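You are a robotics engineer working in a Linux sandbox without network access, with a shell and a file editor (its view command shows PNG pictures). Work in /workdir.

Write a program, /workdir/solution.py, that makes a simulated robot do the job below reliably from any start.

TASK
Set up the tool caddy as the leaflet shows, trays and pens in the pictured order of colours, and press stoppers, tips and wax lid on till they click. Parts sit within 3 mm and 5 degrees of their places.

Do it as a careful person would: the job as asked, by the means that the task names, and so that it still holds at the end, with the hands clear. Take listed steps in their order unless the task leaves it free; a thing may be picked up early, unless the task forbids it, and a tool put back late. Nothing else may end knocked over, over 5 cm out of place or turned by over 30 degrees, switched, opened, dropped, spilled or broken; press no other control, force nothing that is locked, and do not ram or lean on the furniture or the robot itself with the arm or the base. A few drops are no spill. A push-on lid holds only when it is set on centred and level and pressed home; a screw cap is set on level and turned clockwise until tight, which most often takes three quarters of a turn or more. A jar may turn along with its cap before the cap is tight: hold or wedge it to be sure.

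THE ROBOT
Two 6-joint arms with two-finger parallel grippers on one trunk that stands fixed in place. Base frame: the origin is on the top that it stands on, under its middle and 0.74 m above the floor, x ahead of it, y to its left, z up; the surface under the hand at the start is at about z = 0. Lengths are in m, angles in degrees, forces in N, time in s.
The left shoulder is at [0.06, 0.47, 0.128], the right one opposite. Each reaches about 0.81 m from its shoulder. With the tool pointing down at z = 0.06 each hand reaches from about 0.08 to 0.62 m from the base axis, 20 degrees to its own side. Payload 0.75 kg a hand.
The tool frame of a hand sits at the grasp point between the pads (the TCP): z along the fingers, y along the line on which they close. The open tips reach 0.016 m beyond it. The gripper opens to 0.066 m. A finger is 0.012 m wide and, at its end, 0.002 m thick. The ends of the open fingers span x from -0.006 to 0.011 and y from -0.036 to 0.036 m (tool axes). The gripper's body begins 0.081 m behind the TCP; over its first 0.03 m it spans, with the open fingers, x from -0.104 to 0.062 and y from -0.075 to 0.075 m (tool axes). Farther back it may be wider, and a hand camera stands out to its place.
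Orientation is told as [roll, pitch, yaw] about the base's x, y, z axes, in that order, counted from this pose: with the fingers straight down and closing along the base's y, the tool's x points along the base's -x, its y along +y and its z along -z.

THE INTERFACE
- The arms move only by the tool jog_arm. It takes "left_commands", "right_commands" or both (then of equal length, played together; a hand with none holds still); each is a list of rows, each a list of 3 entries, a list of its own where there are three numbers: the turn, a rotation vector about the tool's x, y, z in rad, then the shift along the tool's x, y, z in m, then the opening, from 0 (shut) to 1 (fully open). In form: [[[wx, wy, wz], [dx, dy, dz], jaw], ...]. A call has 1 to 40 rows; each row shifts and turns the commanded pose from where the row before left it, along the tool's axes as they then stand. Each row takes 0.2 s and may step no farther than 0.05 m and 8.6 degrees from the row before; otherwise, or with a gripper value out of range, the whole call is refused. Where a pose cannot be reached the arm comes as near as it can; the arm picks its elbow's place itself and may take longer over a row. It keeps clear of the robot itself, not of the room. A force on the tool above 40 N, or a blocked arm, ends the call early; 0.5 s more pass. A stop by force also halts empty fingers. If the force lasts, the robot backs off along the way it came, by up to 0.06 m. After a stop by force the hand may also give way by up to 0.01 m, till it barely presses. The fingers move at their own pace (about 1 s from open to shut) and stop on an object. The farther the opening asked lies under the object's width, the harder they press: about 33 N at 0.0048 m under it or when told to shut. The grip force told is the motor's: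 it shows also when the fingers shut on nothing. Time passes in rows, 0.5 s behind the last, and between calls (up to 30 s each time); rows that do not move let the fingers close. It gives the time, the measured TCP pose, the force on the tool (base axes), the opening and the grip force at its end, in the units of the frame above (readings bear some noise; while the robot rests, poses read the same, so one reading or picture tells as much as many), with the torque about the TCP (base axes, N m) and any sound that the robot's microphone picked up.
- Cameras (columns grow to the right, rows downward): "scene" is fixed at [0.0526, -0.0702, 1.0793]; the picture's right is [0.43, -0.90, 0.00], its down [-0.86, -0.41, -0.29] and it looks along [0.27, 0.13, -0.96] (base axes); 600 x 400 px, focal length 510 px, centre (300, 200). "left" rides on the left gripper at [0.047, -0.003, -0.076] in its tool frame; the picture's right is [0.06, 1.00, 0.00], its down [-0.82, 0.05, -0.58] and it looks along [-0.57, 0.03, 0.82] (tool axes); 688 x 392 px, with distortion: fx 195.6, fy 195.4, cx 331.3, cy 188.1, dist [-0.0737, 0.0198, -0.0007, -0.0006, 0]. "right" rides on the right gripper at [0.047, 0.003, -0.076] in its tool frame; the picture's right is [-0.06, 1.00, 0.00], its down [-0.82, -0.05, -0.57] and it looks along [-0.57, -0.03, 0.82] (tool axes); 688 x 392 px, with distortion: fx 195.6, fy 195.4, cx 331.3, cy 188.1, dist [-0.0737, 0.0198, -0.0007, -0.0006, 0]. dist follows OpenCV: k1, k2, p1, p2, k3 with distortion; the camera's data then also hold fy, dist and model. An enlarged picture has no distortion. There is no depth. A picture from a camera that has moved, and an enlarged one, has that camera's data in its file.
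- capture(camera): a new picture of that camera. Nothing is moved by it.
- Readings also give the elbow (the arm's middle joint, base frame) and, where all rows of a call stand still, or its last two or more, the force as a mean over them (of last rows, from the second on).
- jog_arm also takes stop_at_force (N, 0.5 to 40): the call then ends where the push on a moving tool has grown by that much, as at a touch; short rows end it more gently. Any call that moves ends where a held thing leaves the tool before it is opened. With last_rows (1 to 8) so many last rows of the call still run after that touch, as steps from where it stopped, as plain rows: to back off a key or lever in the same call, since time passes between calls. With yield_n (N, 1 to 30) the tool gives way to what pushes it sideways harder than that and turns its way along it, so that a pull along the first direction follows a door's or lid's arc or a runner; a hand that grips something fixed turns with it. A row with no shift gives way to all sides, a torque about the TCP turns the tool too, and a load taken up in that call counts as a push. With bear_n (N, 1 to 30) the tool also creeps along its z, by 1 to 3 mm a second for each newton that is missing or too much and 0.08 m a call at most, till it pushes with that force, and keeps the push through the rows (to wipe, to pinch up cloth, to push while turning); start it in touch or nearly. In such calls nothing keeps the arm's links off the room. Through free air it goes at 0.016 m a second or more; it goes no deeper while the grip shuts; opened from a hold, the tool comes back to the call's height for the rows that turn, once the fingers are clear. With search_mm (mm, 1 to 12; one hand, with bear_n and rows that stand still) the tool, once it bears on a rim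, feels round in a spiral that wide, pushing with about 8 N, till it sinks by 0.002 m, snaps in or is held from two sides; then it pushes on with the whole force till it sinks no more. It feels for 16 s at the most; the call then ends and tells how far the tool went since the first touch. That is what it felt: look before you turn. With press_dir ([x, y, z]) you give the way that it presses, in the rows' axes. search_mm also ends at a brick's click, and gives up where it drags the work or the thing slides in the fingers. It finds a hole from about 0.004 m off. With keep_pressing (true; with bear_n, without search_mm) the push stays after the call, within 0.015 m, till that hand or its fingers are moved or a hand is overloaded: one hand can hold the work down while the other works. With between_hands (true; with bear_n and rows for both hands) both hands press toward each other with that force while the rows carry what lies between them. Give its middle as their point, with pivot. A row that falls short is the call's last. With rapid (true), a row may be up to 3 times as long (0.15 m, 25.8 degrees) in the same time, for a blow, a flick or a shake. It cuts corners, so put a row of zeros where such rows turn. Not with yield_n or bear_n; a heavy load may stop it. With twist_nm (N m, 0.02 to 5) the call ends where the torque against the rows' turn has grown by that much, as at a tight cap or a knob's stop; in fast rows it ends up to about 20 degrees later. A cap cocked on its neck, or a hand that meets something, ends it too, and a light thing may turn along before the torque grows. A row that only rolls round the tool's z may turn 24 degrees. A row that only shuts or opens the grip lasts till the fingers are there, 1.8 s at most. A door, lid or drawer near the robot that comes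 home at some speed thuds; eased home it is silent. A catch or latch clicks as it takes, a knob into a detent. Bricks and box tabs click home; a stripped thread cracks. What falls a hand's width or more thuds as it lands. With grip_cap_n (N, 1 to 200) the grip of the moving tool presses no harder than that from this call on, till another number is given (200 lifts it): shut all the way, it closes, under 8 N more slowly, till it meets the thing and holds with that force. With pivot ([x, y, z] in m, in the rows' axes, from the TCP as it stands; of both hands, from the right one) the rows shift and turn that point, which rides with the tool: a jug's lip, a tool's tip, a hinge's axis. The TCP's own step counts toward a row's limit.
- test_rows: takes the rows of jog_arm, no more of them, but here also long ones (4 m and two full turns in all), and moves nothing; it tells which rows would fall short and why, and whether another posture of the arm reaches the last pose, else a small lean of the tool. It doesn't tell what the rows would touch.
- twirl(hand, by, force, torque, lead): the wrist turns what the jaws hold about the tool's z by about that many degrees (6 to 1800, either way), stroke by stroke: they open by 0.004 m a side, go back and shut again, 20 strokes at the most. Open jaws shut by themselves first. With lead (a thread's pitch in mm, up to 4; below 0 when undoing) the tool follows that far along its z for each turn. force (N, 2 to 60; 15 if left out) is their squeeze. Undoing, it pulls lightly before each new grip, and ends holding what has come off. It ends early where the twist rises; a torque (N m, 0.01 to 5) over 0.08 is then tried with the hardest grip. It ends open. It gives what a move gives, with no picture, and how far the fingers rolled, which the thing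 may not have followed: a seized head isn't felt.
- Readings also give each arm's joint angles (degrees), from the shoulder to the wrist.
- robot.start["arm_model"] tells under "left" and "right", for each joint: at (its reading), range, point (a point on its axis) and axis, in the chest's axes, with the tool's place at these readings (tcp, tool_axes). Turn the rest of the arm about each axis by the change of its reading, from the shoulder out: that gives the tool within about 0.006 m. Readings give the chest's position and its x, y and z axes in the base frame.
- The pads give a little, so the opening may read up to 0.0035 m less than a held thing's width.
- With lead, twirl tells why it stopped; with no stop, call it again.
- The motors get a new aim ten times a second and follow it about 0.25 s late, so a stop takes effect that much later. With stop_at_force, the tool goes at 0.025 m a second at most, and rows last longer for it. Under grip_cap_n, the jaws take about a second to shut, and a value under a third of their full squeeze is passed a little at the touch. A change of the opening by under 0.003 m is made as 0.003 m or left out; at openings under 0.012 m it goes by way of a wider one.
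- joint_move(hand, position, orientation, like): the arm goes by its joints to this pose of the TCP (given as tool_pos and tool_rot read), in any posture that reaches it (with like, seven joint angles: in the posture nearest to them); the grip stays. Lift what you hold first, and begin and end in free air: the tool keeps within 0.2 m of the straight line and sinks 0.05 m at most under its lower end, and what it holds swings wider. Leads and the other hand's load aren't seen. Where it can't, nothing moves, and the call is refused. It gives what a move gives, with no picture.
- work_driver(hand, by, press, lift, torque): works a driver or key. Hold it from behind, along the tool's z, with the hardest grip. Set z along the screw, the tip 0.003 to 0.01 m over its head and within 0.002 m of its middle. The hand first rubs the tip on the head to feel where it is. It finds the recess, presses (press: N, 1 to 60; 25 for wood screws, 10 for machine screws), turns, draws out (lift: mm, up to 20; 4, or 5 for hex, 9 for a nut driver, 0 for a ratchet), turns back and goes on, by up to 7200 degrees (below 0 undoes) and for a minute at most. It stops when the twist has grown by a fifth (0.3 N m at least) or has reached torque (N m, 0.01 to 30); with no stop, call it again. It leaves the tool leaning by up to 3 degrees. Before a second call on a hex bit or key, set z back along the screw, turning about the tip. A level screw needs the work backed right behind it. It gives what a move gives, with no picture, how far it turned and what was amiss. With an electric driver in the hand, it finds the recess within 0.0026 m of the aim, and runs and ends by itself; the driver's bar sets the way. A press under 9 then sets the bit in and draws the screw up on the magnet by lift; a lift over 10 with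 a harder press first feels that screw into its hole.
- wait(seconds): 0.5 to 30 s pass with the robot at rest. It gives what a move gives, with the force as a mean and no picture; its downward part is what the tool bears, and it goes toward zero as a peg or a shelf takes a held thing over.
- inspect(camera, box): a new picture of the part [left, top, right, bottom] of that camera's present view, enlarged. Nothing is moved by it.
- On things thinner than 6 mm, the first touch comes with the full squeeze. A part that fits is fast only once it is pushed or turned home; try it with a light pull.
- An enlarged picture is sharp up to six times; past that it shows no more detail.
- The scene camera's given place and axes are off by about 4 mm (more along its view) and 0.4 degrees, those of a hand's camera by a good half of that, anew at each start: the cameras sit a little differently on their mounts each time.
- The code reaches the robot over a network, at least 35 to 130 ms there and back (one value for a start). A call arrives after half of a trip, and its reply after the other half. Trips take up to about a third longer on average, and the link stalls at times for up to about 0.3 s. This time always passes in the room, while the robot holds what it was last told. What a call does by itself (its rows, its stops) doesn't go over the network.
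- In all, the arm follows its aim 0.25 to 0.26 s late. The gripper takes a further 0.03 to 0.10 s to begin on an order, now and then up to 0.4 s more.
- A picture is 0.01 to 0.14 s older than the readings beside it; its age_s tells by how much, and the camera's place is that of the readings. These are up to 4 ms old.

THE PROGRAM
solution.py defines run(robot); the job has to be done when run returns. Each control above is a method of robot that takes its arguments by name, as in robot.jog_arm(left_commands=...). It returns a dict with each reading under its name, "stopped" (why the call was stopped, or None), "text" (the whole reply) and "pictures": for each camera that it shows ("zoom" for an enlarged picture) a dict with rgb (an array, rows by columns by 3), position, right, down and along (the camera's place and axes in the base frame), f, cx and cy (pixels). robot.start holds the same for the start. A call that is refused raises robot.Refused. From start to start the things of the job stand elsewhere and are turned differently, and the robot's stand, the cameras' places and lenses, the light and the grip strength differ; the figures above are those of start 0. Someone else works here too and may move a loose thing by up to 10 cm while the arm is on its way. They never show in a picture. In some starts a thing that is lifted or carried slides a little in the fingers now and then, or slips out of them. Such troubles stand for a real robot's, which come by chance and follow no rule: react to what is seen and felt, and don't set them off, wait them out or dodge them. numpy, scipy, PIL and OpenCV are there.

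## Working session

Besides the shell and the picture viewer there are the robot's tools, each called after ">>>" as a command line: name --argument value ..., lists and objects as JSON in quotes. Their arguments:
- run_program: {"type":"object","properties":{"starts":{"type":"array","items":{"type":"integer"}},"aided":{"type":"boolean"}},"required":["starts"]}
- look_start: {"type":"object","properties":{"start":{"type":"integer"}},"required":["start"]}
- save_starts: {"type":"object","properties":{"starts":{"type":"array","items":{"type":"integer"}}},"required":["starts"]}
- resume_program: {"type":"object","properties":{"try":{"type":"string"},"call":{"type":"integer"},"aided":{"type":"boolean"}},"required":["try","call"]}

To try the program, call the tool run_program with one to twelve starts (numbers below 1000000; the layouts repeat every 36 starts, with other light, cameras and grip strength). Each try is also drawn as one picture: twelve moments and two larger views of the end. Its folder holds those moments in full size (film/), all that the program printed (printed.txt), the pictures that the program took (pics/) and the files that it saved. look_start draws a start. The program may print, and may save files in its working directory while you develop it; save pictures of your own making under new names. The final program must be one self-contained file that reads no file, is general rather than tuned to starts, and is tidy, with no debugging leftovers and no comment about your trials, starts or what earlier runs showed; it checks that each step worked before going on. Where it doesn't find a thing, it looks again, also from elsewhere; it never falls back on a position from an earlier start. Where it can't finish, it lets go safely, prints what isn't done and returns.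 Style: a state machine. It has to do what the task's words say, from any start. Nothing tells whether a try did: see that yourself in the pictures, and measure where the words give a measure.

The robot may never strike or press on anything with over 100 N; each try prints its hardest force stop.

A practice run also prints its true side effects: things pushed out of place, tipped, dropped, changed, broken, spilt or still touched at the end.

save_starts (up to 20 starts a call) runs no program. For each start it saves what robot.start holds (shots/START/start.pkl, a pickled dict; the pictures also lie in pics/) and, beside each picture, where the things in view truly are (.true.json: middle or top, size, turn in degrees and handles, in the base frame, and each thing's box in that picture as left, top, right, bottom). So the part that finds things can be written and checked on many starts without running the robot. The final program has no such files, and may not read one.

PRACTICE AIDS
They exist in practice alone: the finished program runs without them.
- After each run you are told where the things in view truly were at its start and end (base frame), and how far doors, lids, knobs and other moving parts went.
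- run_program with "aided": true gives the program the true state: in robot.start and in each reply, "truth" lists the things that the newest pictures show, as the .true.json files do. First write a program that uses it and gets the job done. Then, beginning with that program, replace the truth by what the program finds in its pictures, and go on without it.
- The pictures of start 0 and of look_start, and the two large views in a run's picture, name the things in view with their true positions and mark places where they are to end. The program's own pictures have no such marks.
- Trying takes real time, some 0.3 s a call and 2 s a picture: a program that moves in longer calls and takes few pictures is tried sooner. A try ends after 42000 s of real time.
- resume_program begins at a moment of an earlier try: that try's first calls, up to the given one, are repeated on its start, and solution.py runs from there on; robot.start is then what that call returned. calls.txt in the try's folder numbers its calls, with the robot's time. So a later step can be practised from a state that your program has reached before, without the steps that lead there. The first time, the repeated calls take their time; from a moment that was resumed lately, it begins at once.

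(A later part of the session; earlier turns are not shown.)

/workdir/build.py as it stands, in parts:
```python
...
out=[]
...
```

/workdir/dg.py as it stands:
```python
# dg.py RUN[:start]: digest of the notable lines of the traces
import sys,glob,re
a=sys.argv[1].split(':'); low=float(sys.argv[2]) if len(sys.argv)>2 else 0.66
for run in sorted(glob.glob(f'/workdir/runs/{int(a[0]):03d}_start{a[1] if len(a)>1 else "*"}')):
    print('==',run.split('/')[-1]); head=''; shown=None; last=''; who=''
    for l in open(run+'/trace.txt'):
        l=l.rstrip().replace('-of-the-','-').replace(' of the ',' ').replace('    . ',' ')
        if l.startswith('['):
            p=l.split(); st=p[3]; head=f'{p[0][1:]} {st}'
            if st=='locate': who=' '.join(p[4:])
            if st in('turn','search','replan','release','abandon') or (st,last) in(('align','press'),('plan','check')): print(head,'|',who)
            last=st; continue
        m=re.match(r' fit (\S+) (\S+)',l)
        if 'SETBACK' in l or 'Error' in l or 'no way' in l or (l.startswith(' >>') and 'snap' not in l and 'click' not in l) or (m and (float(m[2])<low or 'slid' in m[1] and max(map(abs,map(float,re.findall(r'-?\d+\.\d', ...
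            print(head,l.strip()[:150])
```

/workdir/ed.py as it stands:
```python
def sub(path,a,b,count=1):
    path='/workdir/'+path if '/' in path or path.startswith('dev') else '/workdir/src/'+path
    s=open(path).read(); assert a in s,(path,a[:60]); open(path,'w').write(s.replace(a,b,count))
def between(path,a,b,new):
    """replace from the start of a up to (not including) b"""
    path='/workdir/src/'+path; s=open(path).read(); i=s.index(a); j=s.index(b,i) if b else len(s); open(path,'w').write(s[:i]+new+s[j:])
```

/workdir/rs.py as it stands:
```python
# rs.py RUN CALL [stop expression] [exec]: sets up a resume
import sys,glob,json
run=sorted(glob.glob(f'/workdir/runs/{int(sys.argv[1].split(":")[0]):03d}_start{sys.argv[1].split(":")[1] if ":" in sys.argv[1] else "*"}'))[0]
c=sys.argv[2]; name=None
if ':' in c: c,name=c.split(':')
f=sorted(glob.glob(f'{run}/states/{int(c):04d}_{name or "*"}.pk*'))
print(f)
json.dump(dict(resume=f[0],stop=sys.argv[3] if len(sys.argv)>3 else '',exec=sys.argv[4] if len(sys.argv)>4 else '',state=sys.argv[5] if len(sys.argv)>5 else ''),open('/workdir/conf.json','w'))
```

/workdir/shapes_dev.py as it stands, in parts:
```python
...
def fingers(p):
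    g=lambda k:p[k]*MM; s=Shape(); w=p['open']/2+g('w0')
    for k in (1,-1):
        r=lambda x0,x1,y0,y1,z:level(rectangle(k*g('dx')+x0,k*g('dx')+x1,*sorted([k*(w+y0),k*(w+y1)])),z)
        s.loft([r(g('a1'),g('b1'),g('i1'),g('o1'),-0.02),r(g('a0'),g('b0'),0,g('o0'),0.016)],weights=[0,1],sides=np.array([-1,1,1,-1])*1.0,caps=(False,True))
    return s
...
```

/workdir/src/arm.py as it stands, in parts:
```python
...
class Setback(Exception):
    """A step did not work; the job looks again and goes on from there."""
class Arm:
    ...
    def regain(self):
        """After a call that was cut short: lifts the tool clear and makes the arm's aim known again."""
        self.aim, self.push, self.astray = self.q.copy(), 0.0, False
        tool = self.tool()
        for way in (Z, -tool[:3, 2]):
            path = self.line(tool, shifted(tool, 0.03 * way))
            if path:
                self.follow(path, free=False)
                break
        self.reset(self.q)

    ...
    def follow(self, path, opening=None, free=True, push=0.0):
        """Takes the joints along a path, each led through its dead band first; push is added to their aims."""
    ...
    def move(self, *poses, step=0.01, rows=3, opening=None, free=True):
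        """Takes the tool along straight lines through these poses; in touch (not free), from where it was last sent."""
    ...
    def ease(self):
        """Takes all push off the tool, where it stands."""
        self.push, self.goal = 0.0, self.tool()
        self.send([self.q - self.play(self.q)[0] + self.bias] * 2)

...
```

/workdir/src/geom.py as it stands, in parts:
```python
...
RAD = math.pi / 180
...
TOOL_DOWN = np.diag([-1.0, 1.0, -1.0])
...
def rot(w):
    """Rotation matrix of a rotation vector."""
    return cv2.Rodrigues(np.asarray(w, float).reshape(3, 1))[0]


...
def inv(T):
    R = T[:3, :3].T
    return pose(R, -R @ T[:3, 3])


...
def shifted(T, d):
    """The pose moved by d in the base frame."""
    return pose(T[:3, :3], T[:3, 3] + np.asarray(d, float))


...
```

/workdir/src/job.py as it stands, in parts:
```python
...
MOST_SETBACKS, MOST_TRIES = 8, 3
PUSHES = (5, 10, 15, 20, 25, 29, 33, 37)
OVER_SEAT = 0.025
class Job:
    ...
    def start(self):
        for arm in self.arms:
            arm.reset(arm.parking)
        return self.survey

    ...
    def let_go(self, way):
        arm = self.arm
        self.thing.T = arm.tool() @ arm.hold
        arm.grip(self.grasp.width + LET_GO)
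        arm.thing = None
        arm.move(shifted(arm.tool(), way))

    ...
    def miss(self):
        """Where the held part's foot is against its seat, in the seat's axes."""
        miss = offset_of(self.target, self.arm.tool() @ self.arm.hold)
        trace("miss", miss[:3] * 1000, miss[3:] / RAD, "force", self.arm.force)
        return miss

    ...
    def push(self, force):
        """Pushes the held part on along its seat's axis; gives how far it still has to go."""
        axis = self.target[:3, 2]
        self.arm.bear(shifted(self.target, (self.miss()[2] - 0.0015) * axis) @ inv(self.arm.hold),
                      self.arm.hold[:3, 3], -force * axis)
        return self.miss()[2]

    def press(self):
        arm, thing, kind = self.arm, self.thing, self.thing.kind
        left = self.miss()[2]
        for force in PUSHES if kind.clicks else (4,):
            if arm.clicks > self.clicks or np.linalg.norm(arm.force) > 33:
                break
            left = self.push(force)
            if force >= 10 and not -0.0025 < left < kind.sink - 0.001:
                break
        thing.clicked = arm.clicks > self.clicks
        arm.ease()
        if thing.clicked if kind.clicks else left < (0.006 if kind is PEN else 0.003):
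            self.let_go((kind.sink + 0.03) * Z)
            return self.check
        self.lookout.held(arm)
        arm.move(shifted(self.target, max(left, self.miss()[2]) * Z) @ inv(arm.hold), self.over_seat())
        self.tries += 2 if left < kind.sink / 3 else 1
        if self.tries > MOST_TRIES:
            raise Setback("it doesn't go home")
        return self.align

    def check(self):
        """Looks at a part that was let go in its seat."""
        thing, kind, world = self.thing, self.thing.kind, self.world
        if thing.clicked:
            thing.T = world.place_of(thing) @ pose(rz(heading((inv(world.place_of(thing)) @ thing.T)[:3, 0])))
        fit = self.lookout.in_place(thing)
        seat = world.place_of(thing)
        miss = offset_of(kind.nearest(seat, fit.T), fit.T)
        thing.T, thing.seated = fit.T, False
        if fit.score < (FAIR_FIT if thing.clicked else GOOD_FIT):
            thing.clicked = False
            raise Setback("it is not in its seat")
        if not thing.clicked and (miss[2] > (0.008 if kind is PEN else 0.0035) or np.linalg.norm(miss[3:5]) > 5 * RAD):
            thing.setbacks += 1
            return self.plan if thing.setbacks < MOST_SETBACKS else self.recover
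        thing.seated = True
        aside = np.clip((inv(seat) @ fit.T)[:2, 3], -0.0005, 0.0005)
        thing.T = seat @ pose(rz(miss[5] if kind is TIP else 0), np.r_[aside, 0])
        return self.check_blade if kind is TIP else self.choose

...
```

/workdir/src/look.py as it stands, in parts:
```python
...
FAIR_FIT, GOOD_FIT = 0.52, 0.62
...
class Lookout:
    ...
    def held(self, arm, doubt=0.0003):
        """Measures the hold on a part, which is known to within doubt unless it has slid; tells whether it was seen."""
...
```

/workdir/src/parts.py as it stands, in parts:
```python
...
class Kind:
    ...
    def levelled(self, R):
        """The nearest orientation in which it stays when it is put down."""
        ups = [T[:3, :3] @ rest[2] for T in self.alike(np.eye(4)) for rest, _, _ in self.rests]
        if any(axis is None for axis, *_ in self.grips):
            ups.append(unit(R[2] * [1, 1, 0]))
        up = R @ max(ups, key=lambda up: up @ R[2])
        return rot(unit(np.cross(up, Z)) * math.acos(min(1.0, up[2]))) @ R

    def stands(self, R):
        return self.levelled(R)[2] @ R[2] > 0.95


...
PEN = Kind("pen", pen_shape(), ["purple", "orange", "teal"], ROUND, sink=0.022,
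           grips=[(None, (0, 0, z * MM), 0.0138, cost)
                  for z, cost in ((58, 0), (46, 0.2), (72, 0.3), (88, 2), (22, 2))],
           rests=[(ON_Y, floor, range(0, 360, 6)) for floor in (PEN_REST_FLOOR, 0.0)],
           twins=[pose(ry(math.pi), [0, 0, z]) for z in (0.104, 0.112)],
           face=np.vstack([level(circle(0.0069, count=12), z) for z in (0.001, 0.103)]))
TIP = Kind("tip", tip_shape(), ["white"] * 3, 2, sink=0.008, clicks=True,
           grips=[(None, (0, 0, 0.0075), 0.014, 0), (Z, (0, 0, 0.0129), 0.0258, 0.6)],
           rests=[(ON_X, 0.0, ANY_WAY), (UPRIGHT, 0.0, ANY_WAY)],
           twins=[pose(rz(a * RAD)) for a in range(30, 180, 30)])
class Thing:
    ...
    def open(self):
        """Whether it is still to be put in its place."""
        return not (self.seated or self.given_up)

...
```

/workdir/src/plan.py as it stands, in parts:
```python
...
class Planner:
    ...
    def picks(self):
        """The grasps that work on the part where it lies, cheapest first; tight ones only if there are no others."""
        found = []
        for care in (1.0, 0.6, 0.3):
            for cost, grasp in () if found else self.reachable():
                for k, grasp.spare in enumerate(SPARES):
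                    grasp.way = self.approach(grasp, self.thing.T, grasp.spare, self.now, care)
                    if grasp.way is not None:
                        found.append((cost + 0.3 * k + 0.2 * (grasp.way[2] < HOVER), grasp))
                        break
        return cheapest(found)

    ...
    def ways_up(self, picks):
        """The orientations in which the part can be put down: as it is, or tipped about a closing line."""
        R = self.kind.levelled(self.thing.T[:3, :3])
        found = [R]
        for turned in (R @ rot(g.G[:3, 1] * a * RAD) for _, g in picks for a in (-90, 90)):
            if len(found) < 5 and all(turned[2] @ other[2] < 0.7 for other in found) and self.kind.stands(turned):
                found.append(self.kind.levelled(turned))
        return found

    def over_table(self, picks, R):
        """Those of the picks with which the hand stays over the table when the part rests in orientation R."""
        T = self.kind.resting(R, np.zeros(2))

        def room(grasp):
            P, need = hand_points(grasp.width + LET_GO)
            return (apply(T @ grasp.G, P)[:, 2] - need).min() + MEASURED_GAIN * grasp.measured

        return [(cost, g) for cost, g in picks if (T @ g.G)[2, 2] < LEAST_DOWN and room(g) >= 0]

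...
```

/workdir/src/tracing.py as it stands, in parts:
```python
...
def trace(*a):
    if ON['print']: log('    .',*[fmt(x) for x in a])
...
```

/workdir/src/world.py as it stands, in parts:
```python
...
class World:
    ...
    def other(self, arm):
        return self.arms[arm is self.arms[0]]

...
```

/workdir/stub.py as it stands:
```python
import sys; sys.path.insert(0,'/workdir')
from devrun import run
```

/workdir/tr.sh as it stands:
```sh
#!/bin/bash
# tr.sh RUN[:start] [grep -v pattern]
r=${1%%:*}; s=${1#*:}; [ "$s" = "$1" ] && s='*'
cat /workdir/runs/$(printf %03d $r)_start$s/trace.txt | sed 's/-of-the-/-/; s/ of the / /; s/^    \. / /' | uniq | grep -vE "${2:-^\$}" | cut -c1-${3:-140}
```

```bash
cd /workdir && cat > solution.py <<'EOF'
def run(robot):
    print(robot.start.get("text","")[:1500])
    for c in ("right","left","scene"):
        robot.capture(camera=c)
EOF
python dg.py 46
```

```text
== 046_start2028
279 pick fit 095_lying-stopper-pink-tray 0.41 [-0.4 -1.6 -0.2][-0.1 -0.4 -2.5]
279 pick SETBACK stopper pink tray it has moved at take:109 < pick:131 call 281
499 pick fit 157_held-tip-purple-pen 0.64 [-0.3 -0.5 -1.5][1.2 7.2 1.8]
508 set_down fit 158_held-tip-purple-pen 0.65 [-0.1 -0.1 -0.2][-0.1 0.0 0.0]
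632 review fit 191_seated-tip-purple-pen 0.00 [-0.5 0.5 0.0][-0.0 -0.0 1.0]
632 review fit 191_seated-tip-teal-pen 0.00 [-0.5 -0.5 -0.0][-0.0 -0.0 0.1]
632 review fit 192_seated-tip-purple-pen 0.00 [-0.5 0.5 -0.0][-0.0 0.0 1.0]
== 046_start2065
153 replan | pink tray
260 pick fit 093_lying-stopper-white-tray 0.48 [1.0 0.1 0.2][-0.0 0.0 -3.4]
260 pick SETBACK stopper white tray it has moved at take:109 < pick:131 call 262
604 review fit 184_seated-tip-purple-pen 0.00 [0.1 -0.5 -0.0][-0.0 0.0 -2.1]
604 review fit 184_seated-tip-teal-pen 0.00 [-0.4 0.5 0.0][-0.0 0.0 -1.1]
604 review fit 185_seated-tip-purple-pen 0.00 [0.1 -0.5 -0.0][-0.0 0.0 -2.1]
```

>>> resume_program --try "045_start2065" --call 624

```text
start 2065: the program ran to its end; ended at 1020 s after 3 calls; force stops 0; side effects: caddy tip is still touched; picture: runs/047_start2065/film.png
truly, at the start (base frame, m): tool caddy middle [0.331, -0.042, 0.017], turned -91.0 degrees; spouted tray middle [0.389, 0.214, 0.009], turned 26.0 degrees; spouted tray middle [0.463, 0.094, 0.009], turned 178.0 degrees; spouted tray middle [0.569, 0.308, 0.009], turned 110.0 degrees; spouted tray middle [0.121, 0.289, 0.009], turned 162.0 degrees; resin pen middle [0.24, -0.375, 0.019], turned -114.0 degrees; resin pen middle [0.279, -0.285, 0.019], turned -114.0 degrees; resin pen middle [0.259, -0.331, 0.019], turned -114.0 degrees; wax pot middle [0.208, -0.186, 0.011], turned -104.0 degrees; spout stopper middle [0.324, 0.149, 0.005], turned -1.0 degrees; spout stopper middle [0.265, 0.173, 0.005], turned -50.0 degrees; spout stopper middle [0.332, 0.312, 0.005], turned 78.0 degrees; spout stopper middle [0.267, 0.298, 0.005], turned -127.0 degrees; placer tip middle [0.32, -0.223, 0.007],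 turned -155.0 degrees; placer tip middle [0.475, -0.319, 0.007], turned 47.0 degrees; placer tip middle [0.381, -0.29, 0.007], turned -176.0 degrees
truly, at the end (base frame, m): tool caddy middle [0.331, -0.042, 0.017], turned -91.0 degrees; spouted tray middle [0.307, 0.054, 0.021], turned -91.0 degrees; spouted tray middle [0.307, -0.01, 0.021], turned -91.0 degrees; spouted tray middle [0.305, -0.073, 0.021], turned -91.0 degrees; spouted tray middle [0.305, -0.138, 0.021], turned -91.0 degrees; resin pen middle [0.391, 0.053, 0.068], turned 56.0 degrees; resin pen middle [0.196, -0.277, 0.04], turned -168.0 degrees; resin pen middle [0.389, -0.067, 0.068], turned 50.0 degrees; wax pot middle [0.388, -0.138, 0.023], turned 72.0 degrees; spout stopper middle [0.344, -0.01, 0.029], turned 89.0 degrees; spout stopper middle [0.342, -0.074, 0.029], turned 89.0 degrees; spout stopper middle [0.342, -0.139, 0.029], turned 89.0 degrees; spout stopper middle [0.344, 0.054, 0.029], turned 89.0 degrees; placer tip middle [0.179, -0.217, 0.041], turned -161.0 degrees; placer tip middle [0.391, 0.053, 0.129], turned -91.0 degrees; placer tip middle [0.381, -0.29, 0.007], turned -176.0 degrees
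4.31 times; it has an f, cx and cy of its own
```

```bash
cd /workdir && ls runs/047*; ls runs/047*/pics | tail -20; ls runs/047*/pics | wc -l
```

```text
calls.txt
film
film.png
pics
printed.txt
solution.py
674_zoom.json
674_zoom.png
675_right.json
675_right.png
676_left.json
676_left.png
677_scene.json
677_scene.png
8
```

```bash
cd /workdir && cp stub.py solution.py && ./tr.sh 46:2065 "settle" | grep -n -A45 "locate tip orange" | head -75
```

```text
497:[540 t=888 cpu=74] locate tip orange pen
498- examine tip orange pen 168 2.07/0.13 1.90/0.14
499- fit 168_examine-tip-orange-pen 0.90 [-0.1 -0.6 0.4][1.0 -0.1 -0.5]
500-[543 t=895 cpu=75] plan 
501- plan right True 14.00 [-0.7 0.0 -0.7] [0.7 -0.0 -0.7]
502-[543 t=895 cpu=75] pick 
503- fit 169_lying-tip-orange-pen 0.84 [-0.3 0.8 -0.3][3.5 0.4 0.1]
504- width 12.80 27.10
505- fit 170_held-tip-orange-pen 0.80 [0.1 -0.0 -0.5][12.9 0.8 -0.1]
506-[550 t=906 cpu=75] carry 
507-[551 t=911 cpu=76] align 
508- fit 171_held-tip-orange-pen 0.82 [0.1 -0.0 0.0][0.3 -0.1 0.1]
509- fit 172_caddy 0.89 [-0.0 0.0 0.3][0.1 -0.3 -0.3]
510- fit 173_caddy 0.86 [-0.0 0.2 -0.4][-0.0 0.2 0.1]
511- fit 173_host-orange-pen 0.79 [-0.2 -0.6 0.0][0.4 -0.1 -0.0]
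512-[554 t=911 cpu=76] insert tip orange pen
513- miss [0.8 -0.9 7.5] [0.2 -0.2 -0.6] force [5.4 3.7 5.7]
514- miss [0.9 0.1 7.5] [0.2 -0.4 -0.2] force [2.6 2.0 6.8]
515-[558 t=918 cpu=76] press 
516- miss [0.9 0.1 7.5] [0.2 -0.4 -0.2] force [2.6 2.0 6.8]
517- miss [0.7 0.4 7.1] [0.4 -0.1 0.1] force [-7.0 -6.0 4.7]
518- miss [-0.6 -0.2 6.9] [-0.2 0.2 0.1] force [7.2 6.0 8.5]
519- miss [-0.5 0.1 5.1] [-0.1 0.2 0.1] force [0.3 -0.1 16.2]
520- >> heard: snap
521- miss [-0.9 0.1 0.6] [0.2 0.2 0.2] force [3.0 3.2 19.9]
522-[565 t=928 cpu=76] check tip orange pen
523- fit 174_caddy 0.87 [0.5 -0.9 0.4][0.1 -0.2 -0.1]
524- fit 174_seated-tip-orange-pen 0.90 [0.1 -1.1 1.3][0.2 0.5 2.5]
525-[567 t=930 cpu=77] check_blade 
526- fit 175_seated-tip-orange-pen 0.86 [-0.1 0.2 0.1][0.8 0.5 -0.4]
527- askew 0.72
528-[569 t=934 cpu=77] choose 
529-[569 t=934 cpu=77] locate tip teal pen
530- examine tip teal pen 176 2.12/0.17 1.92/0.15
531- fit 176_examine-tip-teal-pen 0.92 [0.3 -0.1 0.2][0.2 1.0 0.3]
532-[571 t=936 cpu=78] plan 
533- plan right True 14.00 [-0.6 -0.0 -0.8] [0.8 -0.0 -0.6]
534-[571 t=936 cpu=78] pick 
535- fit 177_lying-tip-teal-pen 0.84 [-0.3 0.2 -0.1][1.5 0.2 0.1]
536- width 13.20 27.00
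537- fit 178_held-tip-teal-pen 0.82 [-0.1 -0.1 -0.1][-0.7 -0.1 0.1]
538-[582 t=954 cpu=79] carry 
539-[583 t=960 cpu=79] align 
540- fit 179_held-tip-teal-pen 0.84 [0.0 0.0 0.1][0.5 -0.1 1.8]
541- fit 180_caddy 0.88 [-0.2 0.2 -0.1][-0.0 0.0 0.0]
542- fit 181_caddy 0.85 [-0.3 0.4 -0.4][0.2 -0.1 -0.1]
```

```bash
cd /workdir && python rs.py 46:2065 565:check "state.__name__=='pick'" "
for a in job.arms: a.note(p.start)
print(p.start['text']); print(job.arm.tool()); job.arm.look(job.thing.corners(0.03)); job.arm.reset(job.arm.q)"
```

```text
['/workdir/runs/046_start2065/states/0565_check.pkl']
```

>>> resume_program --try "045_start2065" --call 591

```text
start 2065: the program ran to its end; ended at 984 s after 14 calls; force stops 0; side effects: none; picture: runs/048_start2065/film.png
truly, at the start (base frame, m): tool caddy middle [0.331, -0.042, 0.017], turned -91.0 degrees; spouted tray middle [0.389, 0.214, 0.009], turned 26.0 degrees; spouted tray middle [0.463, 0.094, 0.009], turned 178.0 degrees; spouted tray middle [0.569, 0.308, 0.009], turned 110.0 degrees; spouted tray middle [0.121, 0.289, 0.009], turned 162.0 degrees; resin pen middle [0.24, -0.375, 0.019], turned -114.0 degrees; resin pen middle [0.279, -0.285, 0.019], turned -114.0 degrees; resin pen middle [0.259, -0.331, 0.019], turned -114.0 degrees; wax pot middle [0.208, -0.186, 0.011], turned -104.0 degrees; spout stopper middle [0.324, 0.149, 0.005], turned -1.0 degrees; spout stopper middle [0.265, 0.173, 0.005], turned -50.0 degrees; spout stopper middle [0.332, 0.312, 0.005], turned 78.0 degrees; spout stopper middle [0.267, 0.298, 0.005], turned -127.0 degrees; placer tip middle [0.32, -0.223, 0.007], turned -155.0 degrees; placer tip middle [0.475, -0.319, 0.007], turned 47.0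 degrees; placer tip middle [0.381, -0.29, 0.007], turned -176.0 degrees
truly, at the end (base frame, m): tool caddy middle [0.331, -0.042, 0.017], turned -91.0 degrees; spouted tray middle [0.307, 0.054, 0.021], turned -91.0 degrees; spouted tray middle [0.307, -0.01, 0.021], turned -91.0 degrees; spouted tray middle [0.305, -0.073, 0.021], turned -91.0 degrees; spouted tray middle [0.305, -0.138, 0.021], turned -91.0 degrees; resin pen middle [0.391, 0.053, 0.068], turned 56.0 degrees; resin pen middle [0.461, -0.048, 0.007], turned -173.0 degrees; resin pen middle [0.389, -0.067, 0.068], turned 50.0 degrees; wax pot middle [0.388, -0.138, 0.023], turned 72.0 degrees; spout stopper middle [0.344, -0.01, 0.029], turned 89.0 degrees; spout stopper middle [0.342, -0.074, 0.029], turned 89.0 degrees; spout stopper middle [0.342, -0.139, 0.029], turned 89.0 degrees; spout stopper middle [0.344, 0.054, 0.029], turned 89.0 degrees; placer tip middle [0.468, -0.11, 0.007], turned 12.0 degrees; placer tip middle [0.391, 0.053, 0.129], turned -91.0 degrees; placer tip middle [0.381, -0.29, 0.007], turned -176.0 degrees
t: 965.4
left_tool_pos: [0.2994, 0.4703, 0.3003]
left_tool_rot: [-0.1, -0.1, 0.1]
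left_wrist_force: [6.0, -0.4, 3.8]
left_ft_torque: [-0.03, -0.23, 0.03]
left_grip_width: 0.0232
left_grip_force: 0.0
left_joint angles: [-0.2, -21.1, 0.0, 97.5, 0.2, 103.6, -0.1]
left_elbow: [0.008, 0.47, 0.429]
right_tool_pos: [0.3839, -0.0146, 0.1828]
right_tool_rot: [5.0, 52.7, -84.2]
right_wrist_force: [-1.6, -0.8, -5.7]
right_ft_torque: [0.07, -0.14, -0.17]
right_grip_width: 0.0212
right_grip_force: 0.0
right_joint angles: [42.5, 18.5, 0.0, 88.9, 54.7, 45.6, 98.5]
right_elbow: [0.172, -0.367, 0.394]
right joints allow a turn about the tool's z of: [70.0, -270.0]
chest position: [-0.0, -0.0001, 0.128]
chest axes: [[1.0, 0.0, 0.0], [0.0, 1.0, 0.0], [0.0, 0.0, 1.0]]
[[-0.    1.    0.03  0.39]
 [ 0.58 -0.02  0.81 -0.01]
 [ 0.81  0.02 -0.58  0.19]
 [ 0.    0.    0.    1.  ]]
tip of the orange pen: it is not in its seat
Not done: tip of the orange pen, tip of the teal pen
```

```bash
cd /workdir && ./tr.sh 48 "settle" | head -50; cat fv.py
```

```text
[567 t=966 cpu=1] check tip orange pen
 fit 175_caddy 0.89 [0.4 -0.4 0.2][-0.1 -0.2 0.1]
 fit 175_seated-tip-orange-pen 0.52 [-0.5 0.6 -2.0][1.8 0.8 24.2]
 fit 176_caddy 0.85 [-0.5 0.1 0.4][-0.0 0.1 -0.1]
 fit 176_seated-tip-orange-pen 0.41 [-0.6 -2.4 1.6][0.5 -4.7 10.6]
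 fit 177_caddy 0.84 [0.3 -0.3 -0.4][0.0 0.2 -0.0]
 fit 177_seated-tip-orange-pen 0.51 [0.2 1.5 1.5][1.5 -0.9 5.6]
    SETBACK tip orange pen it is not in its seat at check:252 call 573
[573 t=974 cpu=1] recover 
[573 t=974 cpu=1] choose 
[573 t=974 cpu=1] locate tip orange pen
 examine tip orange pen 178 0.91/0.12
 examine tip orange pen 179 2.03/0.03 1.88/0.03 0.70/0.06
 fit 179_examine-tip-orange-pen 0.92 [77.0 -90.9 -107.6][12.5 112.7 -110.5]
 examine tip orange pen 180 1.89/0.07 1.93/0.09 1.80/0.08
 fit 180_examine-tip-orange-pen 0.86 [-0.9 -0.3 1.0][1.6 -0.0 2.6]
[579 t=984 cpu=3] plan 
 plan right False 14.00 [-0.1 -0.0 -1.0] [-0.1 -0.0 -1.0]
[579 t=984 cpu=9] pick 
# fv.py RUN numbers...: sheet of fit overlays
from dev import *
a=sys.argv[1].split(':'); run=sorted(glob.glob(f'/workdir/runs/{int(a[0]):03d}_start{a[1] if len(a)>1 else "*"}'))[0]
files=[f for n in sys.argv[2:] for f in sorted(glob.glob(f'{run}/fits/{int(n.split("_")[0]):03d}_{n.split("_")[1] if "_" in n else ""}*'))]
ims=[cv2.convertScaleAbs(cv2.imread(f)[...,::-1],alpha=1.25) for f in files]
sheet(ims,'v/a.png',2 if len(ims)<5 else 3,620 if len(ims)<5 else 470); print(ims[0].shape)
```

```bash
cd /workdir && cat vw.py; python vw.py 48:2065 174 175 177 179
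```

```text
# vw.py RUN[:start] n...: raw views
import sys
from off import *
ims=[]
for n in sys.argv[2:]:
    d=pickle.load(open(f'{rundir(sys.argv[1])}/views/{int(n):03d}.pkl','rb')); im=cv2.convertScaleAbs(cv2.imdecode(d['png'],1),alpha=1.4)
    cv2.putText(im,n,(4,16),0,0.55,(255,255,0),1); ims.append(im)
sheet(ims,'v/a.png',2 if len(ims)<5 else 3,620 if len(ims)<5 else 470)
```

View /workdir/v/a.png

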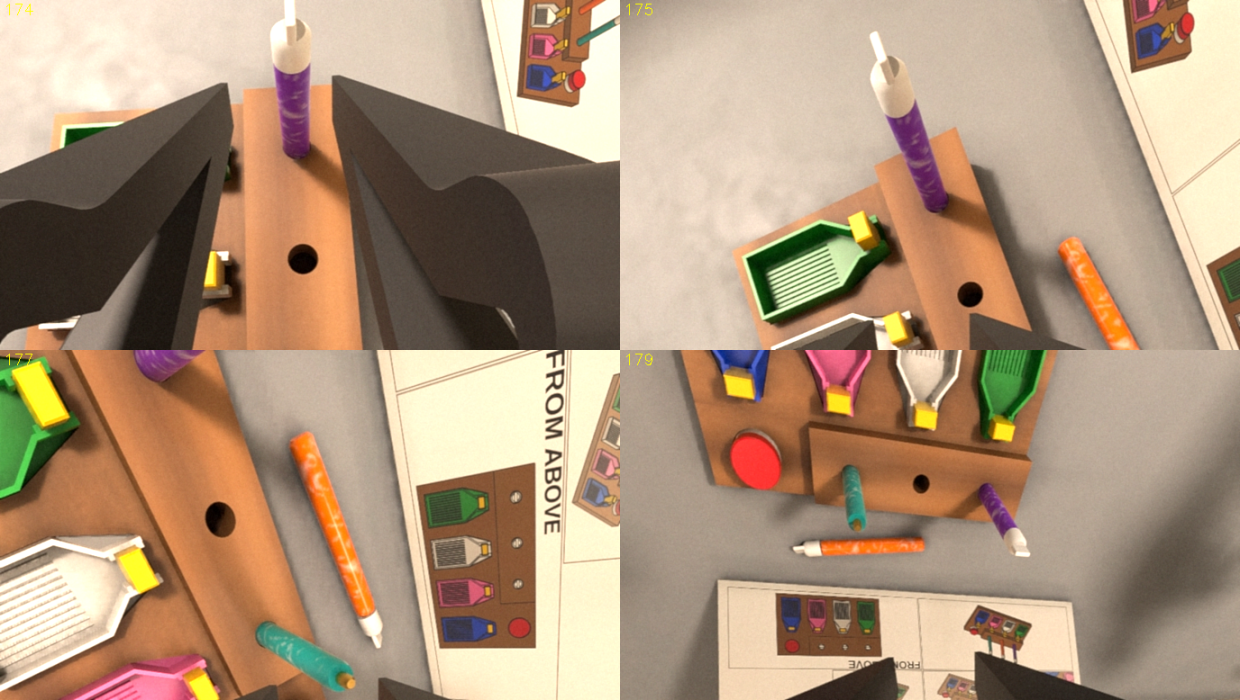

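```bash
cd /workdir && cat > solution.py <<'EOF'
def run(robot):
    print("\n".join(l for l in robot.start.get("text","").splitlines() if not l.startswith(("left","chest"))))
    robot.inspect(camera="right", box=[220,180,440,330])
EOF
```

```text
(no output)
```

>>> resume_program --try "045_start2065" --call 568

```text
start 2065: the program ran to its end; ended at 937 s after 1 calls; force stops 0; side effects: caddy tip is still touched; picture: runs/049_start2065/film.png
truly, at the start (base frame, m): tool caddy middle [0.331, -0.042, 0.017], turned -91.0 degrees; spouted tray middle [0.389, 0.214, 0.009], turned 26.0 degrees; spouted tray middle [0.463, 0.094, 0.009], turned 178.0 degrees; spouted tray middle [0.569, 0.308, 0.009], turned 110.0 degrees; spouted tray middle [0.121, 0.289, 0.009], turned 162.0 degrees; resin pen middle [0.24, -0.375, 0.019], turned -114.0 degrees; resin pen middle [0.279, -0.285, 0.019], turned -114.0 degrees; resin pen middle [0.259, -0.331, 0.019], turned -114.0 degrees; wax pot middle [0.208, -0.186, 0.011], turned -104.0 degrees; spout stopper middle [0.324, 0.149, 0.005], turned -1.0 degrees; spout stopper middle [0.265, 0.173, 0.005], turned -50.0 degrees; spout stopper middle [0.332, 0.312, 0.005], turned 78.0 degrees; spout stopper middle [0.267, 0.298, 0.005], turned -127.0 degrees; placer tip middle [0.32, -0.223, 0.007], turned -155.0 degrees; placer tip middle [0.475, -0.319, 0.007], turned 47.0 degrees; placer tip middle [0.381, -0.29, 0.007], turned -176.0 degrees
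truly, at the end (base frame, m): tool caddy middle [0.331, -0.042, 0.017], turned -91.0 degrees; spouted tray middle [0.307, 0.054, 0.021], turned -91.0 degrees; spouted tray middle [0.307, -0.01, 0.021], turned -91.0 degrees; spouted tray middle [0.305, -0.073, 0.021], turned -91.0 degrees; spouted tray middle [0.305, -0.138, 0.021], turned -91.0 degrees; resin pen middle [0.391, 0.053, 0.068], turned 56.0 degrees; resin pen middle [0.388, -0.006, 0.069], turned -144.0 degrees; resin pen middle [0.389, -0.067, 0.068], turned 51.0 degrees; wax pot middle [0.388, -0.138, 0.023], turned 72.0 degrees; spout stopper middle [0.344, -0.01, 0.029], turned 89.0 degrees; spout stopper middle [0.342, -0.074, 0.029], turned 89.0 degrees; spout stopper middle [0.342, -0.139, 0.029], turned 89.0 degrees; spout stopper middle [0.344, 0.054, 0.029], turned 89.0 degrees; placer tip middle [0.387, -0.004, 0.136], turned -91.0 degrees; placer tip middle [0.391, 0.053, 0.129], turned -91.0 degrees; placer tip middle [0.381, -0.29, 0.007], turned -176.0 degrees
t: 937.0
right_tool_pos: [0.3836, -0.0159, 0.1318]
right_tool_rot: [1.6, 50.7, -86.5]
right_wrist_force: [-2.5, -1.7, -1.9]
right_ft_torque: [-0.05, -0.23, -0.13]
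right_grip_width: 0.0132
right_grip_force: 27.0
right_joint angles: [42.4, 22.6, 0.0, 91.7, 57.9, 43.6, 93.5]
right_elbow: [0.186, -0.355, 0.382]
right joints allow a turn about the tool's z of: [80.0, -270.0]
```

>>> resume_program --try "045_start2065" --call 570

```text
start 2065: the program ran to its end; ended at 940 s after 1 calls; force stops 0; side effects: caddy tip is still touched; picture: runs/050_start2065/film.png
truly, at the start (base frame, m): tool caddy middle [0.331, -0.042, 0.017], turned -91.0 degrees; spouted tray middle [0.389, 0.214, 0.009], turned 26.0 degrees; spouted tray middle [0.463, 0.094, 0.009], turned 178.0 degrees; spouted tray middle [0.569, 0.308, 0.009], turned 110.0 degrees; spouted tray middle [0.121, 0.289, 0.009], turned 162.0 degrees; resin pen middle [0.24, -0.375, 0.019], turned -114.0 degrees; resin pen middle [0.279, -0.285, 0.019], turned -114.0 degrees; resin pen middle [0.259, -0.331, 0.019], turned -114.0 degrees; wax pot middle [0.208, -0.186, 0.011], turned -104.0 degrees; spout stopper middle [0.324, 0.149, 0.005], turned -1.0 degrees; spout stopper middle [0.265, 0.173, 0.005], turned -50.0 degrees; spout stopper middle [0.332, 0.312, 0.005], turned 78.0 degrees; spout stopper middle [0.267, 0.298, 0.005], turned -127.0 degrees; placer tip middle [0.32, -0.223, 0.007], turned -155.0 degrees; placer tip middle [0.475, -0.319, 0.007], turned 47.0 degrees; placer tip middle [0.381, -0.29, 0.007], turned -176.0 degrees
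truly, at the end (base frame, m): tool caddy middle [0.331, -0.042, 0.017], turned -91.0 degrees; spouted tray middle [0.307, 0.054, 0.021], turned -91.0 degrees; spouted tray middle [0.307, -0.01, 0.021], turned -91.0 degrees; spouted tray middle [0.305, -0.073, 0.021], turned -91.0 degrees; spouted tray middle [0.305, -0.138, 0.021], turned -91.0 degrees; resin pen middle [0.391, 0.053, 0.068], turned 56.0 degrees; resin pen middle [0.389, -0.006, 0.093], turned -144.0 degrees; resin pen middle [0.389, -0.067, 0.068], turned 51.0 degrees; wax pot middle [0.388, -0.138, 0.023], turned 72.0 degrees; spout stopper middle [0.344, -0.01, 0.029], turned 89.0 degrees; spout stopper middle [0.342, -0.074, 0.029], turned 89.0 degrees; spout stopper middle [0.342, -0.139, 0.029], turned 89.0 degrees; spout stopper middle [0.344, 0.054, 0.029], turned 89.0 degrees; placer tip middle [0.387, -0.005, 0.16], turned -91.0 degrees; placer tip middle [0.391, 0.053, 0.129], turned -91.0 degrees; wax pot lid middle [0.388, -0.138, 0.033], turned -22.0 degrees
t: 939.4
right_tool_pos: [0.3846, -0.0172, 0.1558]
right_tool_rot: [2.1, 50.2, -86.2]
right_wrist_force: [-1.6, -1.0, -5.9]
right_ft_torque: [0.07, -0.15, -0.17]
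right_grip_width: 0.0132
right_grip_force: 27.0
right_joint angles: [42.4, 20.8, 0.0, 89.4, 53.8, 45.8, 98.6]
right_elbow: [0.18, -0.361, 0.387]
right joints allow a turn about the tool's z of: [70.0, -270.0]
```

```bash
cd /workdir && cp built_045.py solution.py && cat > t49.py <<'EOF'
import glob,re,collections,numpy as np
P=collections.defaultdict(list)
for f in sorted(glob.glob('runs/0[2-4]*/trace.txt')):
    if int(f[5:8])<26: continue
    who=None; cur=None
    for l in open(f):
        if l.startswith('['):
            p=l.split()
            if cur is not None: cur['next']=p[3]; P[who].append(cur); cur=None
            if p[3]=='insert': who=p[4] if p[4] in('tip','stopper','lid') else 'other'
            if p[3]=='press' and who!='other' and who: cur=dict(f=f[5:-10],call=p[0][1:],z=[],xy=[],F=[],snap=None)
        elif cur is not None:
            if '. miss' in l:
                v=list(map(float,re.findall(r'-?\d+\.\d',l))); cur['z'].append(v[2]); cur['xy'].append(round(np.hypot(v[0],v[1]),1)); cur['F'].append(v[8])
            if 'heard' in l and cur['snap'] is None: cur['snap']=len(cur['z'])
for k,L in P.items():
    ok=[c for c in L if c['snap'] is not None]
    print('==',k,len(L),'snapped',len(ok),'at push',sorted(collections.Counter(c['snap'] for c in ok).items()))
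    for i in (1,2,3,4,5):
        z=[c['z'][i] for c in ok if c['snap']>i]
        if z: print('  push',i,len(z),np.percentile(z,[0,5,25,50,75,95,100]).round(1))
    for c in L:
        if c['snap'] is None and len(c['z'])>1: print('  no',c['f'],c['call'],c['z'],c['xy'],c['F'],c['next'])
EOF
python t49.py; sed -n 1,59p src/parts.py
```

```text
== stopper 234 snapped 231 at push [(2, 2), (4, 30), (6, 96), (8, 68), (10, 31), (12, 4)]
  push 1 231 [ 0.7  1.2  2.3  2.9  3.5  4.5 12.5]
  push 2 229 [0.3 0.6 0.9 1.1 1.4 1.9 8.9]
  push 3 229 [0.3 0.6 0.9 1.1 1.4 1.9 8.9]
  push 4 199 [0.  0.3 0.6 0.8 1.1 1.7 5.1]
  push 5 199 [0.  0.3 0.6 0.8 1.1 1.7 5.1]
  no 031_start12 356 [13.2, 13.2, 13.7, 13.7, 13.4] [np.float64(3.6), np.float64(3.6), np.float64(1.2), np.float64(1.2), np.float64(1.0)] [13.0, 13.0, 1.1, 1.1, 9.8] align
  no 031_start9 209 [13.6, 13.6, 13.8, 13.8, 13.5] [np.float64(3.2), np.float64(3.2), np.float64(1.5), np.float64(1.5), np.float64(0.8)] [10.7, 10.7, 6.0, 6.0, 13.0] align
  no 038_start234 1136 [13.3, 13.3, 13.3, 13.3, 13.2, 13.9] [np.float64(5.7), np.float64(5.7), np.float64(1.6), np.float64(1.6), np.float64(1.5), np.float64(3.7)] [11.6, 11.6, -2.1, -2.1, 8.3, -2.3] align
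== lid 58 snapped 57 at push [(2, 1), (4, 10), (6, 23), (8, 17), (10, 4), (12, 2)]
  push 1 57 [1.4 1.7 2.2 2.5 2.8 4.2 5.7]
  push 2 56 [1.2 1.4 1.9 2.1 2.4 2.8 4.1]
  push 3 56 [1.2 1.4 1.9 2.1 2.4 2.8 4.1]
  push 4 46 [1.  1.3 1.7 1.9 2.1 2.6 4.1]
  push 5 46 [1.  1.3 1.7 1.9 2.1 2.6 4.1]
  no 030_start3 443 [5.3, 5.3, 5.6, 5.6, 5.5] [np.float64(1.3), np.float64(1.3), np.float64(0.7), np.float64(0.7), np.float64(0.8)] [12.2, 12.2, 5.8, 5.8, 9.7] align
== tip 160 snapped 156 at push [(4, 4), (6, 35), (8, 58), (10, 46), (12, 12), (14, 1)]
  push 1 156 [3.6 4.2 5.4 6.2 6.8 7.4 8. ]
  push 2 156 [3.2 3.8 4.5 5.3 6.  6.7 7.8]
  push 3 156 [3.2 3.8 4.5 5.3 6.  6.7 7.8]
  push 4 152 [0.8 2.4 3.6 4.4 5.3 6.3 7. ]
  push 5 152 [0.8 2.4 3.6 4.4 5.3 6.3 7. ]
  no 031_start15 538 [4.1, 4.1, 3.8, 3.8, 3.8, 3.8, 0.7, 0.7, -1.8, -1.8, -4.1, -4.1, -4.0, -4.0, -4.2, -4.2, -4.3] [np.float64(1.7), np.float64(1.7), np.float64(0.8), np.float64(0.8), np.float64(1.4), np.float64(1.4), np.float64(1.7), np.float64(1.7), np.float64(3.0), np.float64(3.0), np.float64(1.5), np.float64(1.5), np.float64(2.1), np.float64(2.1), np.float64(0.9), np.float64(0.9), np.float64(2.2)] [11.5, 11.5, 12.7, 12.7, 15.6, 15.6, 17.0, 17.0, 18.4, 18.4, 20.1, 20.1, 22.5, 22.5, 23.7, 23.7, 24.4] recover
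  no 031_start8 571 [8.9, 8.9, 9.0, 9.0, 8.6] [np.float64(2.6), np.float64(2.6), np.float64(1.4), np.float64(1.4), np.float64(1.5)] [13.9, 13.9, 2.1, 2.1, 10.4] align
  no 032_start24 538 [9.1, 9.1, 8.6, 8.6, 8.7, 8.8] [np.float64(1.3), np.float64(1.3), np.float64(0.7), np.float64(0.7), np.float64(0.6), np.float64(1.1)] [6.4, 6.4, 0.1, 0.1, 11.3, -0.5] align
  no 037_start122 669 [8.6, 8.6, 8.2, 8.2, 7.3, 7.4] [np.float64(1.9), np.float64(1.9), np.float64(0.8), np.float64(0.8), np.float64(0.9), np.float64(1.3)] [8.5, 8.5, 6.3, 6.3, 11.8, 0.2] align
from fit import *

# ---------------------------------------------------- the things of the job

MM = 0.001
POCKET_FLOOR = 0.012
TRAY_SEATS = [pose(None, [x * MM, -0.026, POCKET_FLOOR]) for x in (-96, -32, 32, 96)]
PEN_SEATS = [pose(None, [x * MM, 0.058, POCKET_FLOOR]) for x in (-96, -36, 24)]
POT_SEAT = pose(None, [0.096, 0.058, POCKET_FLOOR])
STOPPER_SEAT = pose(None, [0, 0.0371, 0.003])
LID_SEAT = pose(None, [0, 0, 0.015])
TIP_SEAT = pose(None, [0, 0, 0.104])
PEN_REST_FLOOR = 0.012
# The rest's rails and plate: from and to where along a pen that lies on it, and their height.
PEN_REST = [(0.011, 0.023, 0.021), (0.081, 0.093, 0.021), (0.011, 0.093, 0.006)]


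def caddy_shape():
    shape = Shape().prism(rectangle(-132, 132, -83, 83) * MM, 0, 0.018, weights=[0.5, 1], caps=(False, False))
    shape.prism(rectangle(-132, 54, 30, 83) * MM, 0.018, 0.034, weights=[0.5, 1], ends=(Z, Z))
    pocket = mirrored([[23.15, -46.6], [23.15, 12.25], [10.9, 46.65]]) * MM
    for seat in TRAY_SEATS:
        shape.hollow(pocket + seat[:2, 3], POCKET_FLOOR, 0.018)
    for seat in PEN_SEATS:
        shape.hollow(circle(0.00735, seat[:2, 3]), POCKET_FLOOR, 0.034, curved=True, sides=0, weights=[0, 1])
    return shape.hollow(circle(0.01755, POT_SEAT[:2, 3]), POCKET_FLOOR, 0.018, curved=True, sides=0)


def tray_shape():
    base = mirrored([[22.6, -46], [22.6, 12], [10.5, 46]]) * MM
    wall = mirrored([[22.6, -46], [22.6, 12], [10.55, 28.1], [10.55, 46], [6.05, 46], [6.05, 42.6],
                     [8.45, 42.6], [8.45, 31.7], [6.05, 31.7], [6.05, 29.35], [8.45, 29.35],
                     [8.46, 27.4], [20.5, 11.4], [20.5, -43.8]]) * MM
    shape = Shape().prism(base, 0, 0.002, weights=[0.6, 0.3], sides=0, caps=(True, False))
    return shape.prism(wall, 0.002, 0.017, weights=[0.3, 1], sides=0.5, ends=(Z, Z), caps=(False, False))


def stopper_shape():
    rings = [(6.8, 3.7, 0), (8.1, 5, 2.05), (8.1, 5, 27), (7.15, 4, 28)]
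    return Shape().loft([level(rectangle(-x, x, -y, y), z) * MM for x, y, z in rings])


def tip_shape():
    shape = Shape().turned(np.array([(3.1, 1.2), (4.56, 0), (7, 0), (7, 13.06), (4.96, 16.04)]) * MM,
                           weights=[1, 1, 1, 0.5, 1])
    return shape.prism(rectangle(-5.34, 5.34, -1.45, 1.45) * MM, 0.01604, 0.0258, weights=[0, 1])


def pot_shape():
    profile = np.array([(17, 0), (17, 15), (14.1, 15.01), (14.1, 21), (12.9, 21.01)]) * MM
    return Shape().turned(profile, weights=[1, 1, 0.01, 1, 1])


def lid_shape():
    profile = np.array([(0.5, 9), (14.4, 8.99), (14.41, 0), (17.3, 0), (17.3, 9.6), (16.3, 11)]) * MM
    return Shape().turned(profile, weights=[0, 0, 1, 1, 1, 1], sides=np.array([[0], [0], [0], [1], [1]]))


def pen_shape():
```

```bash
cd /workdir && cat > e1.py <<'EOF'
from ed import *
between('job.py','    def press(self):','    def check(self):','''    def press(self):
        """Pushes harder and harder till the part clicks, proves to stand on the rim, or slides in the fingers."""
        arm, thing, kind = self.arm, self.thing, self.thing.kind
        left = self.miss()[2]
        for force in PUSHES if kind.clicks else (4,):
            if arm.clicks > self.clicks or np.linalg.norm(arm.force) > 33:
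                break
            left = self.push(force)
            on_rim = left > kind.sink - 0.001 and force >= (20 if kind is TIP else 10)
            if on_rim or left < -0.0025 and force >= 10:
                break
        arm.ease()
        thing.clicked = arm.clicks > self.clicks
        if thing.clicked if kind.clicks else left < (0.006 if kind is PEN else 0.003):
            self.let_go((kind.sink + 0.03) * Z)
            return self.check
        self.tries += 2 if left < kind.sink / 3 else 1
        return self.withdraw

    def withdraw(self):
        """Lifts the part for a new try; a tip, which may stick on its nib, too little to draw the pen out."""
        arm, kind = self.arm, self.thing.kind
        left = self.miss()[2]
        self.lookout.held(arm)
        heights = max(left, self.miss()[2]), kind.sink + (0.008 if kind is TIP else OVER_SEAT)
        arm.move(*(shifted(self.target, height * Z) @ inv(arm.hold) for height in heights))
        if self.tries > MOST_TRIES:
            raise Setback("it doesn't go home")
        return self.align

''')
sub('job.py','if fit.score < (FAIR_FIT if thing.clicked else GOOD_FIT):','if fit.score < GOOD_FIT:')
between('plan.py','        R = self.kind.levelled(self.thing.T[:3, :3])\n        found = [R]','    def over_table','''        found = []
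        for (_, grasp), angle in itertools.product(picks, (0, -90, 90, -30, 30, -60, 60)):
            R = TOOL_DOWN @ grasp.G[:3, :3].T if grasp.measured else self.kind.levelled(self.thing.T[:3, :3])
            turned = R @ rot(grasp.G[:3, 1] * angle * RAD)
            if len(found) < 5 and all(turned[2] @ other[2] < 0.7 for other in found) and self.kind.stands(turned):
                found.append(self.kind.levelled(turned))
        return found

''')
sub('plan.py','''        found = []
        for (_, grasp), angle in itertools.product(picks, (0, -90, 90, -30, 30, -60, 60)):
            R = TOOL_DOWN @ grasp.G[:3, :3].T if grasp.measured else self.kind.levelled(self.thing.T[:3, :3])
''','''        found, lying = [], self.kind.levelled(self.thing.T[:3, :3])
        for (_, grasp), angle in itertools.product(picks, (0, -90, 90, -30, 30, -60, 60)):
            R = TOOL_DOWN @ grasp.G[:3, :3].T if grasp.measured else lying
''')
sub('arm.py','''            if path:
                self.follow(path, free=False)
                break
''','''            with contextlib.suppress(Setback):
                if path:
                    self.follow(path, free=False)
                    break
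''')
EOF
python e1.py; sed -n 1,14p src/geom.py; cat build.py; grep -n "def regain" -A16 src/arm.py
```

```text
import itertools
import math

import cv2
import numpy as np
from tracing import *

# ---------------------------------------------------------------- geometry

RAD = math.pi / 180
X, Y, Z = np.eye(3)
TOOL_DOWN = np.diag([-1.0, 1.0, -1.0])


import re,sys
HEAD='''"""Sets up the tool caddy as its leaflet shows.

The hand cameras find the caddy, the leaflet and the parts by fitting models of their edges, and the
caddy also serves to calibrate both arms. A state machine (Job) then takes the parts in the leaflet's
order: trays, stoppers, wax pot, lid, pens, tips. It measures each hold and each seat before a part goes
in, presses till it hears the click, looks at the result, and after a setback looks again and goes on.

Lengths are in m and angles in rad unless marked; poses are 4 x 4 matrices in the base frame.
"""
'''
out=[]
for name in 'geom fit parts arm sight world plan look job'.split():
    lines=[l for l in open(f'src/{name}.py').read().split('\n') if not re.match(r'from \w+ import \*',l) and not re.match(r'\s*trace(_fit|_view|_sound|_move|_call)?\(',l)]
    out.append('\n'.join(lines).strip('\n'))
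text=HEAD+'\n\n\n'.join(out)+'\n'
compile(text,'solution.py','exec')
open(sys.argv[1] if len(sys.argv)>1 else 'solution.py','w').write(text)
print(len(text.split('\n')),'lines;',sum(len(l)>120 for l in text.split('\n')),'over 120')
112:    def regain(self):
113-        """After a call that was cut short: lifts the tool clear and makes the arm's aim known again."""
114-        self.aim, self.push, self.astray = self.q.copy(), 0.0, False
115-        tool = self.tool()
116-        for way in (Z, -tool[:3, 2]):
117-            path = self.line(tool, shifted(tool, 0.03 * way))
118-            with contextlib.suppress(Setback):
119-                if path:
120-                    self.follow(path, free=False)
121-                    break
122-        self.reset(self.q)
123-
124-    def send(self, aims, opening=None):
125-        """Plays joint aims as rows."""
126-        self.jaw = self.jaw if opening is None else float(np.clip(opening / FULL_OPENING, 0, 1))
127-        rows, at, before = [], self.chain.forward(self.aim), self.aim
128-        for aim in aims:
```

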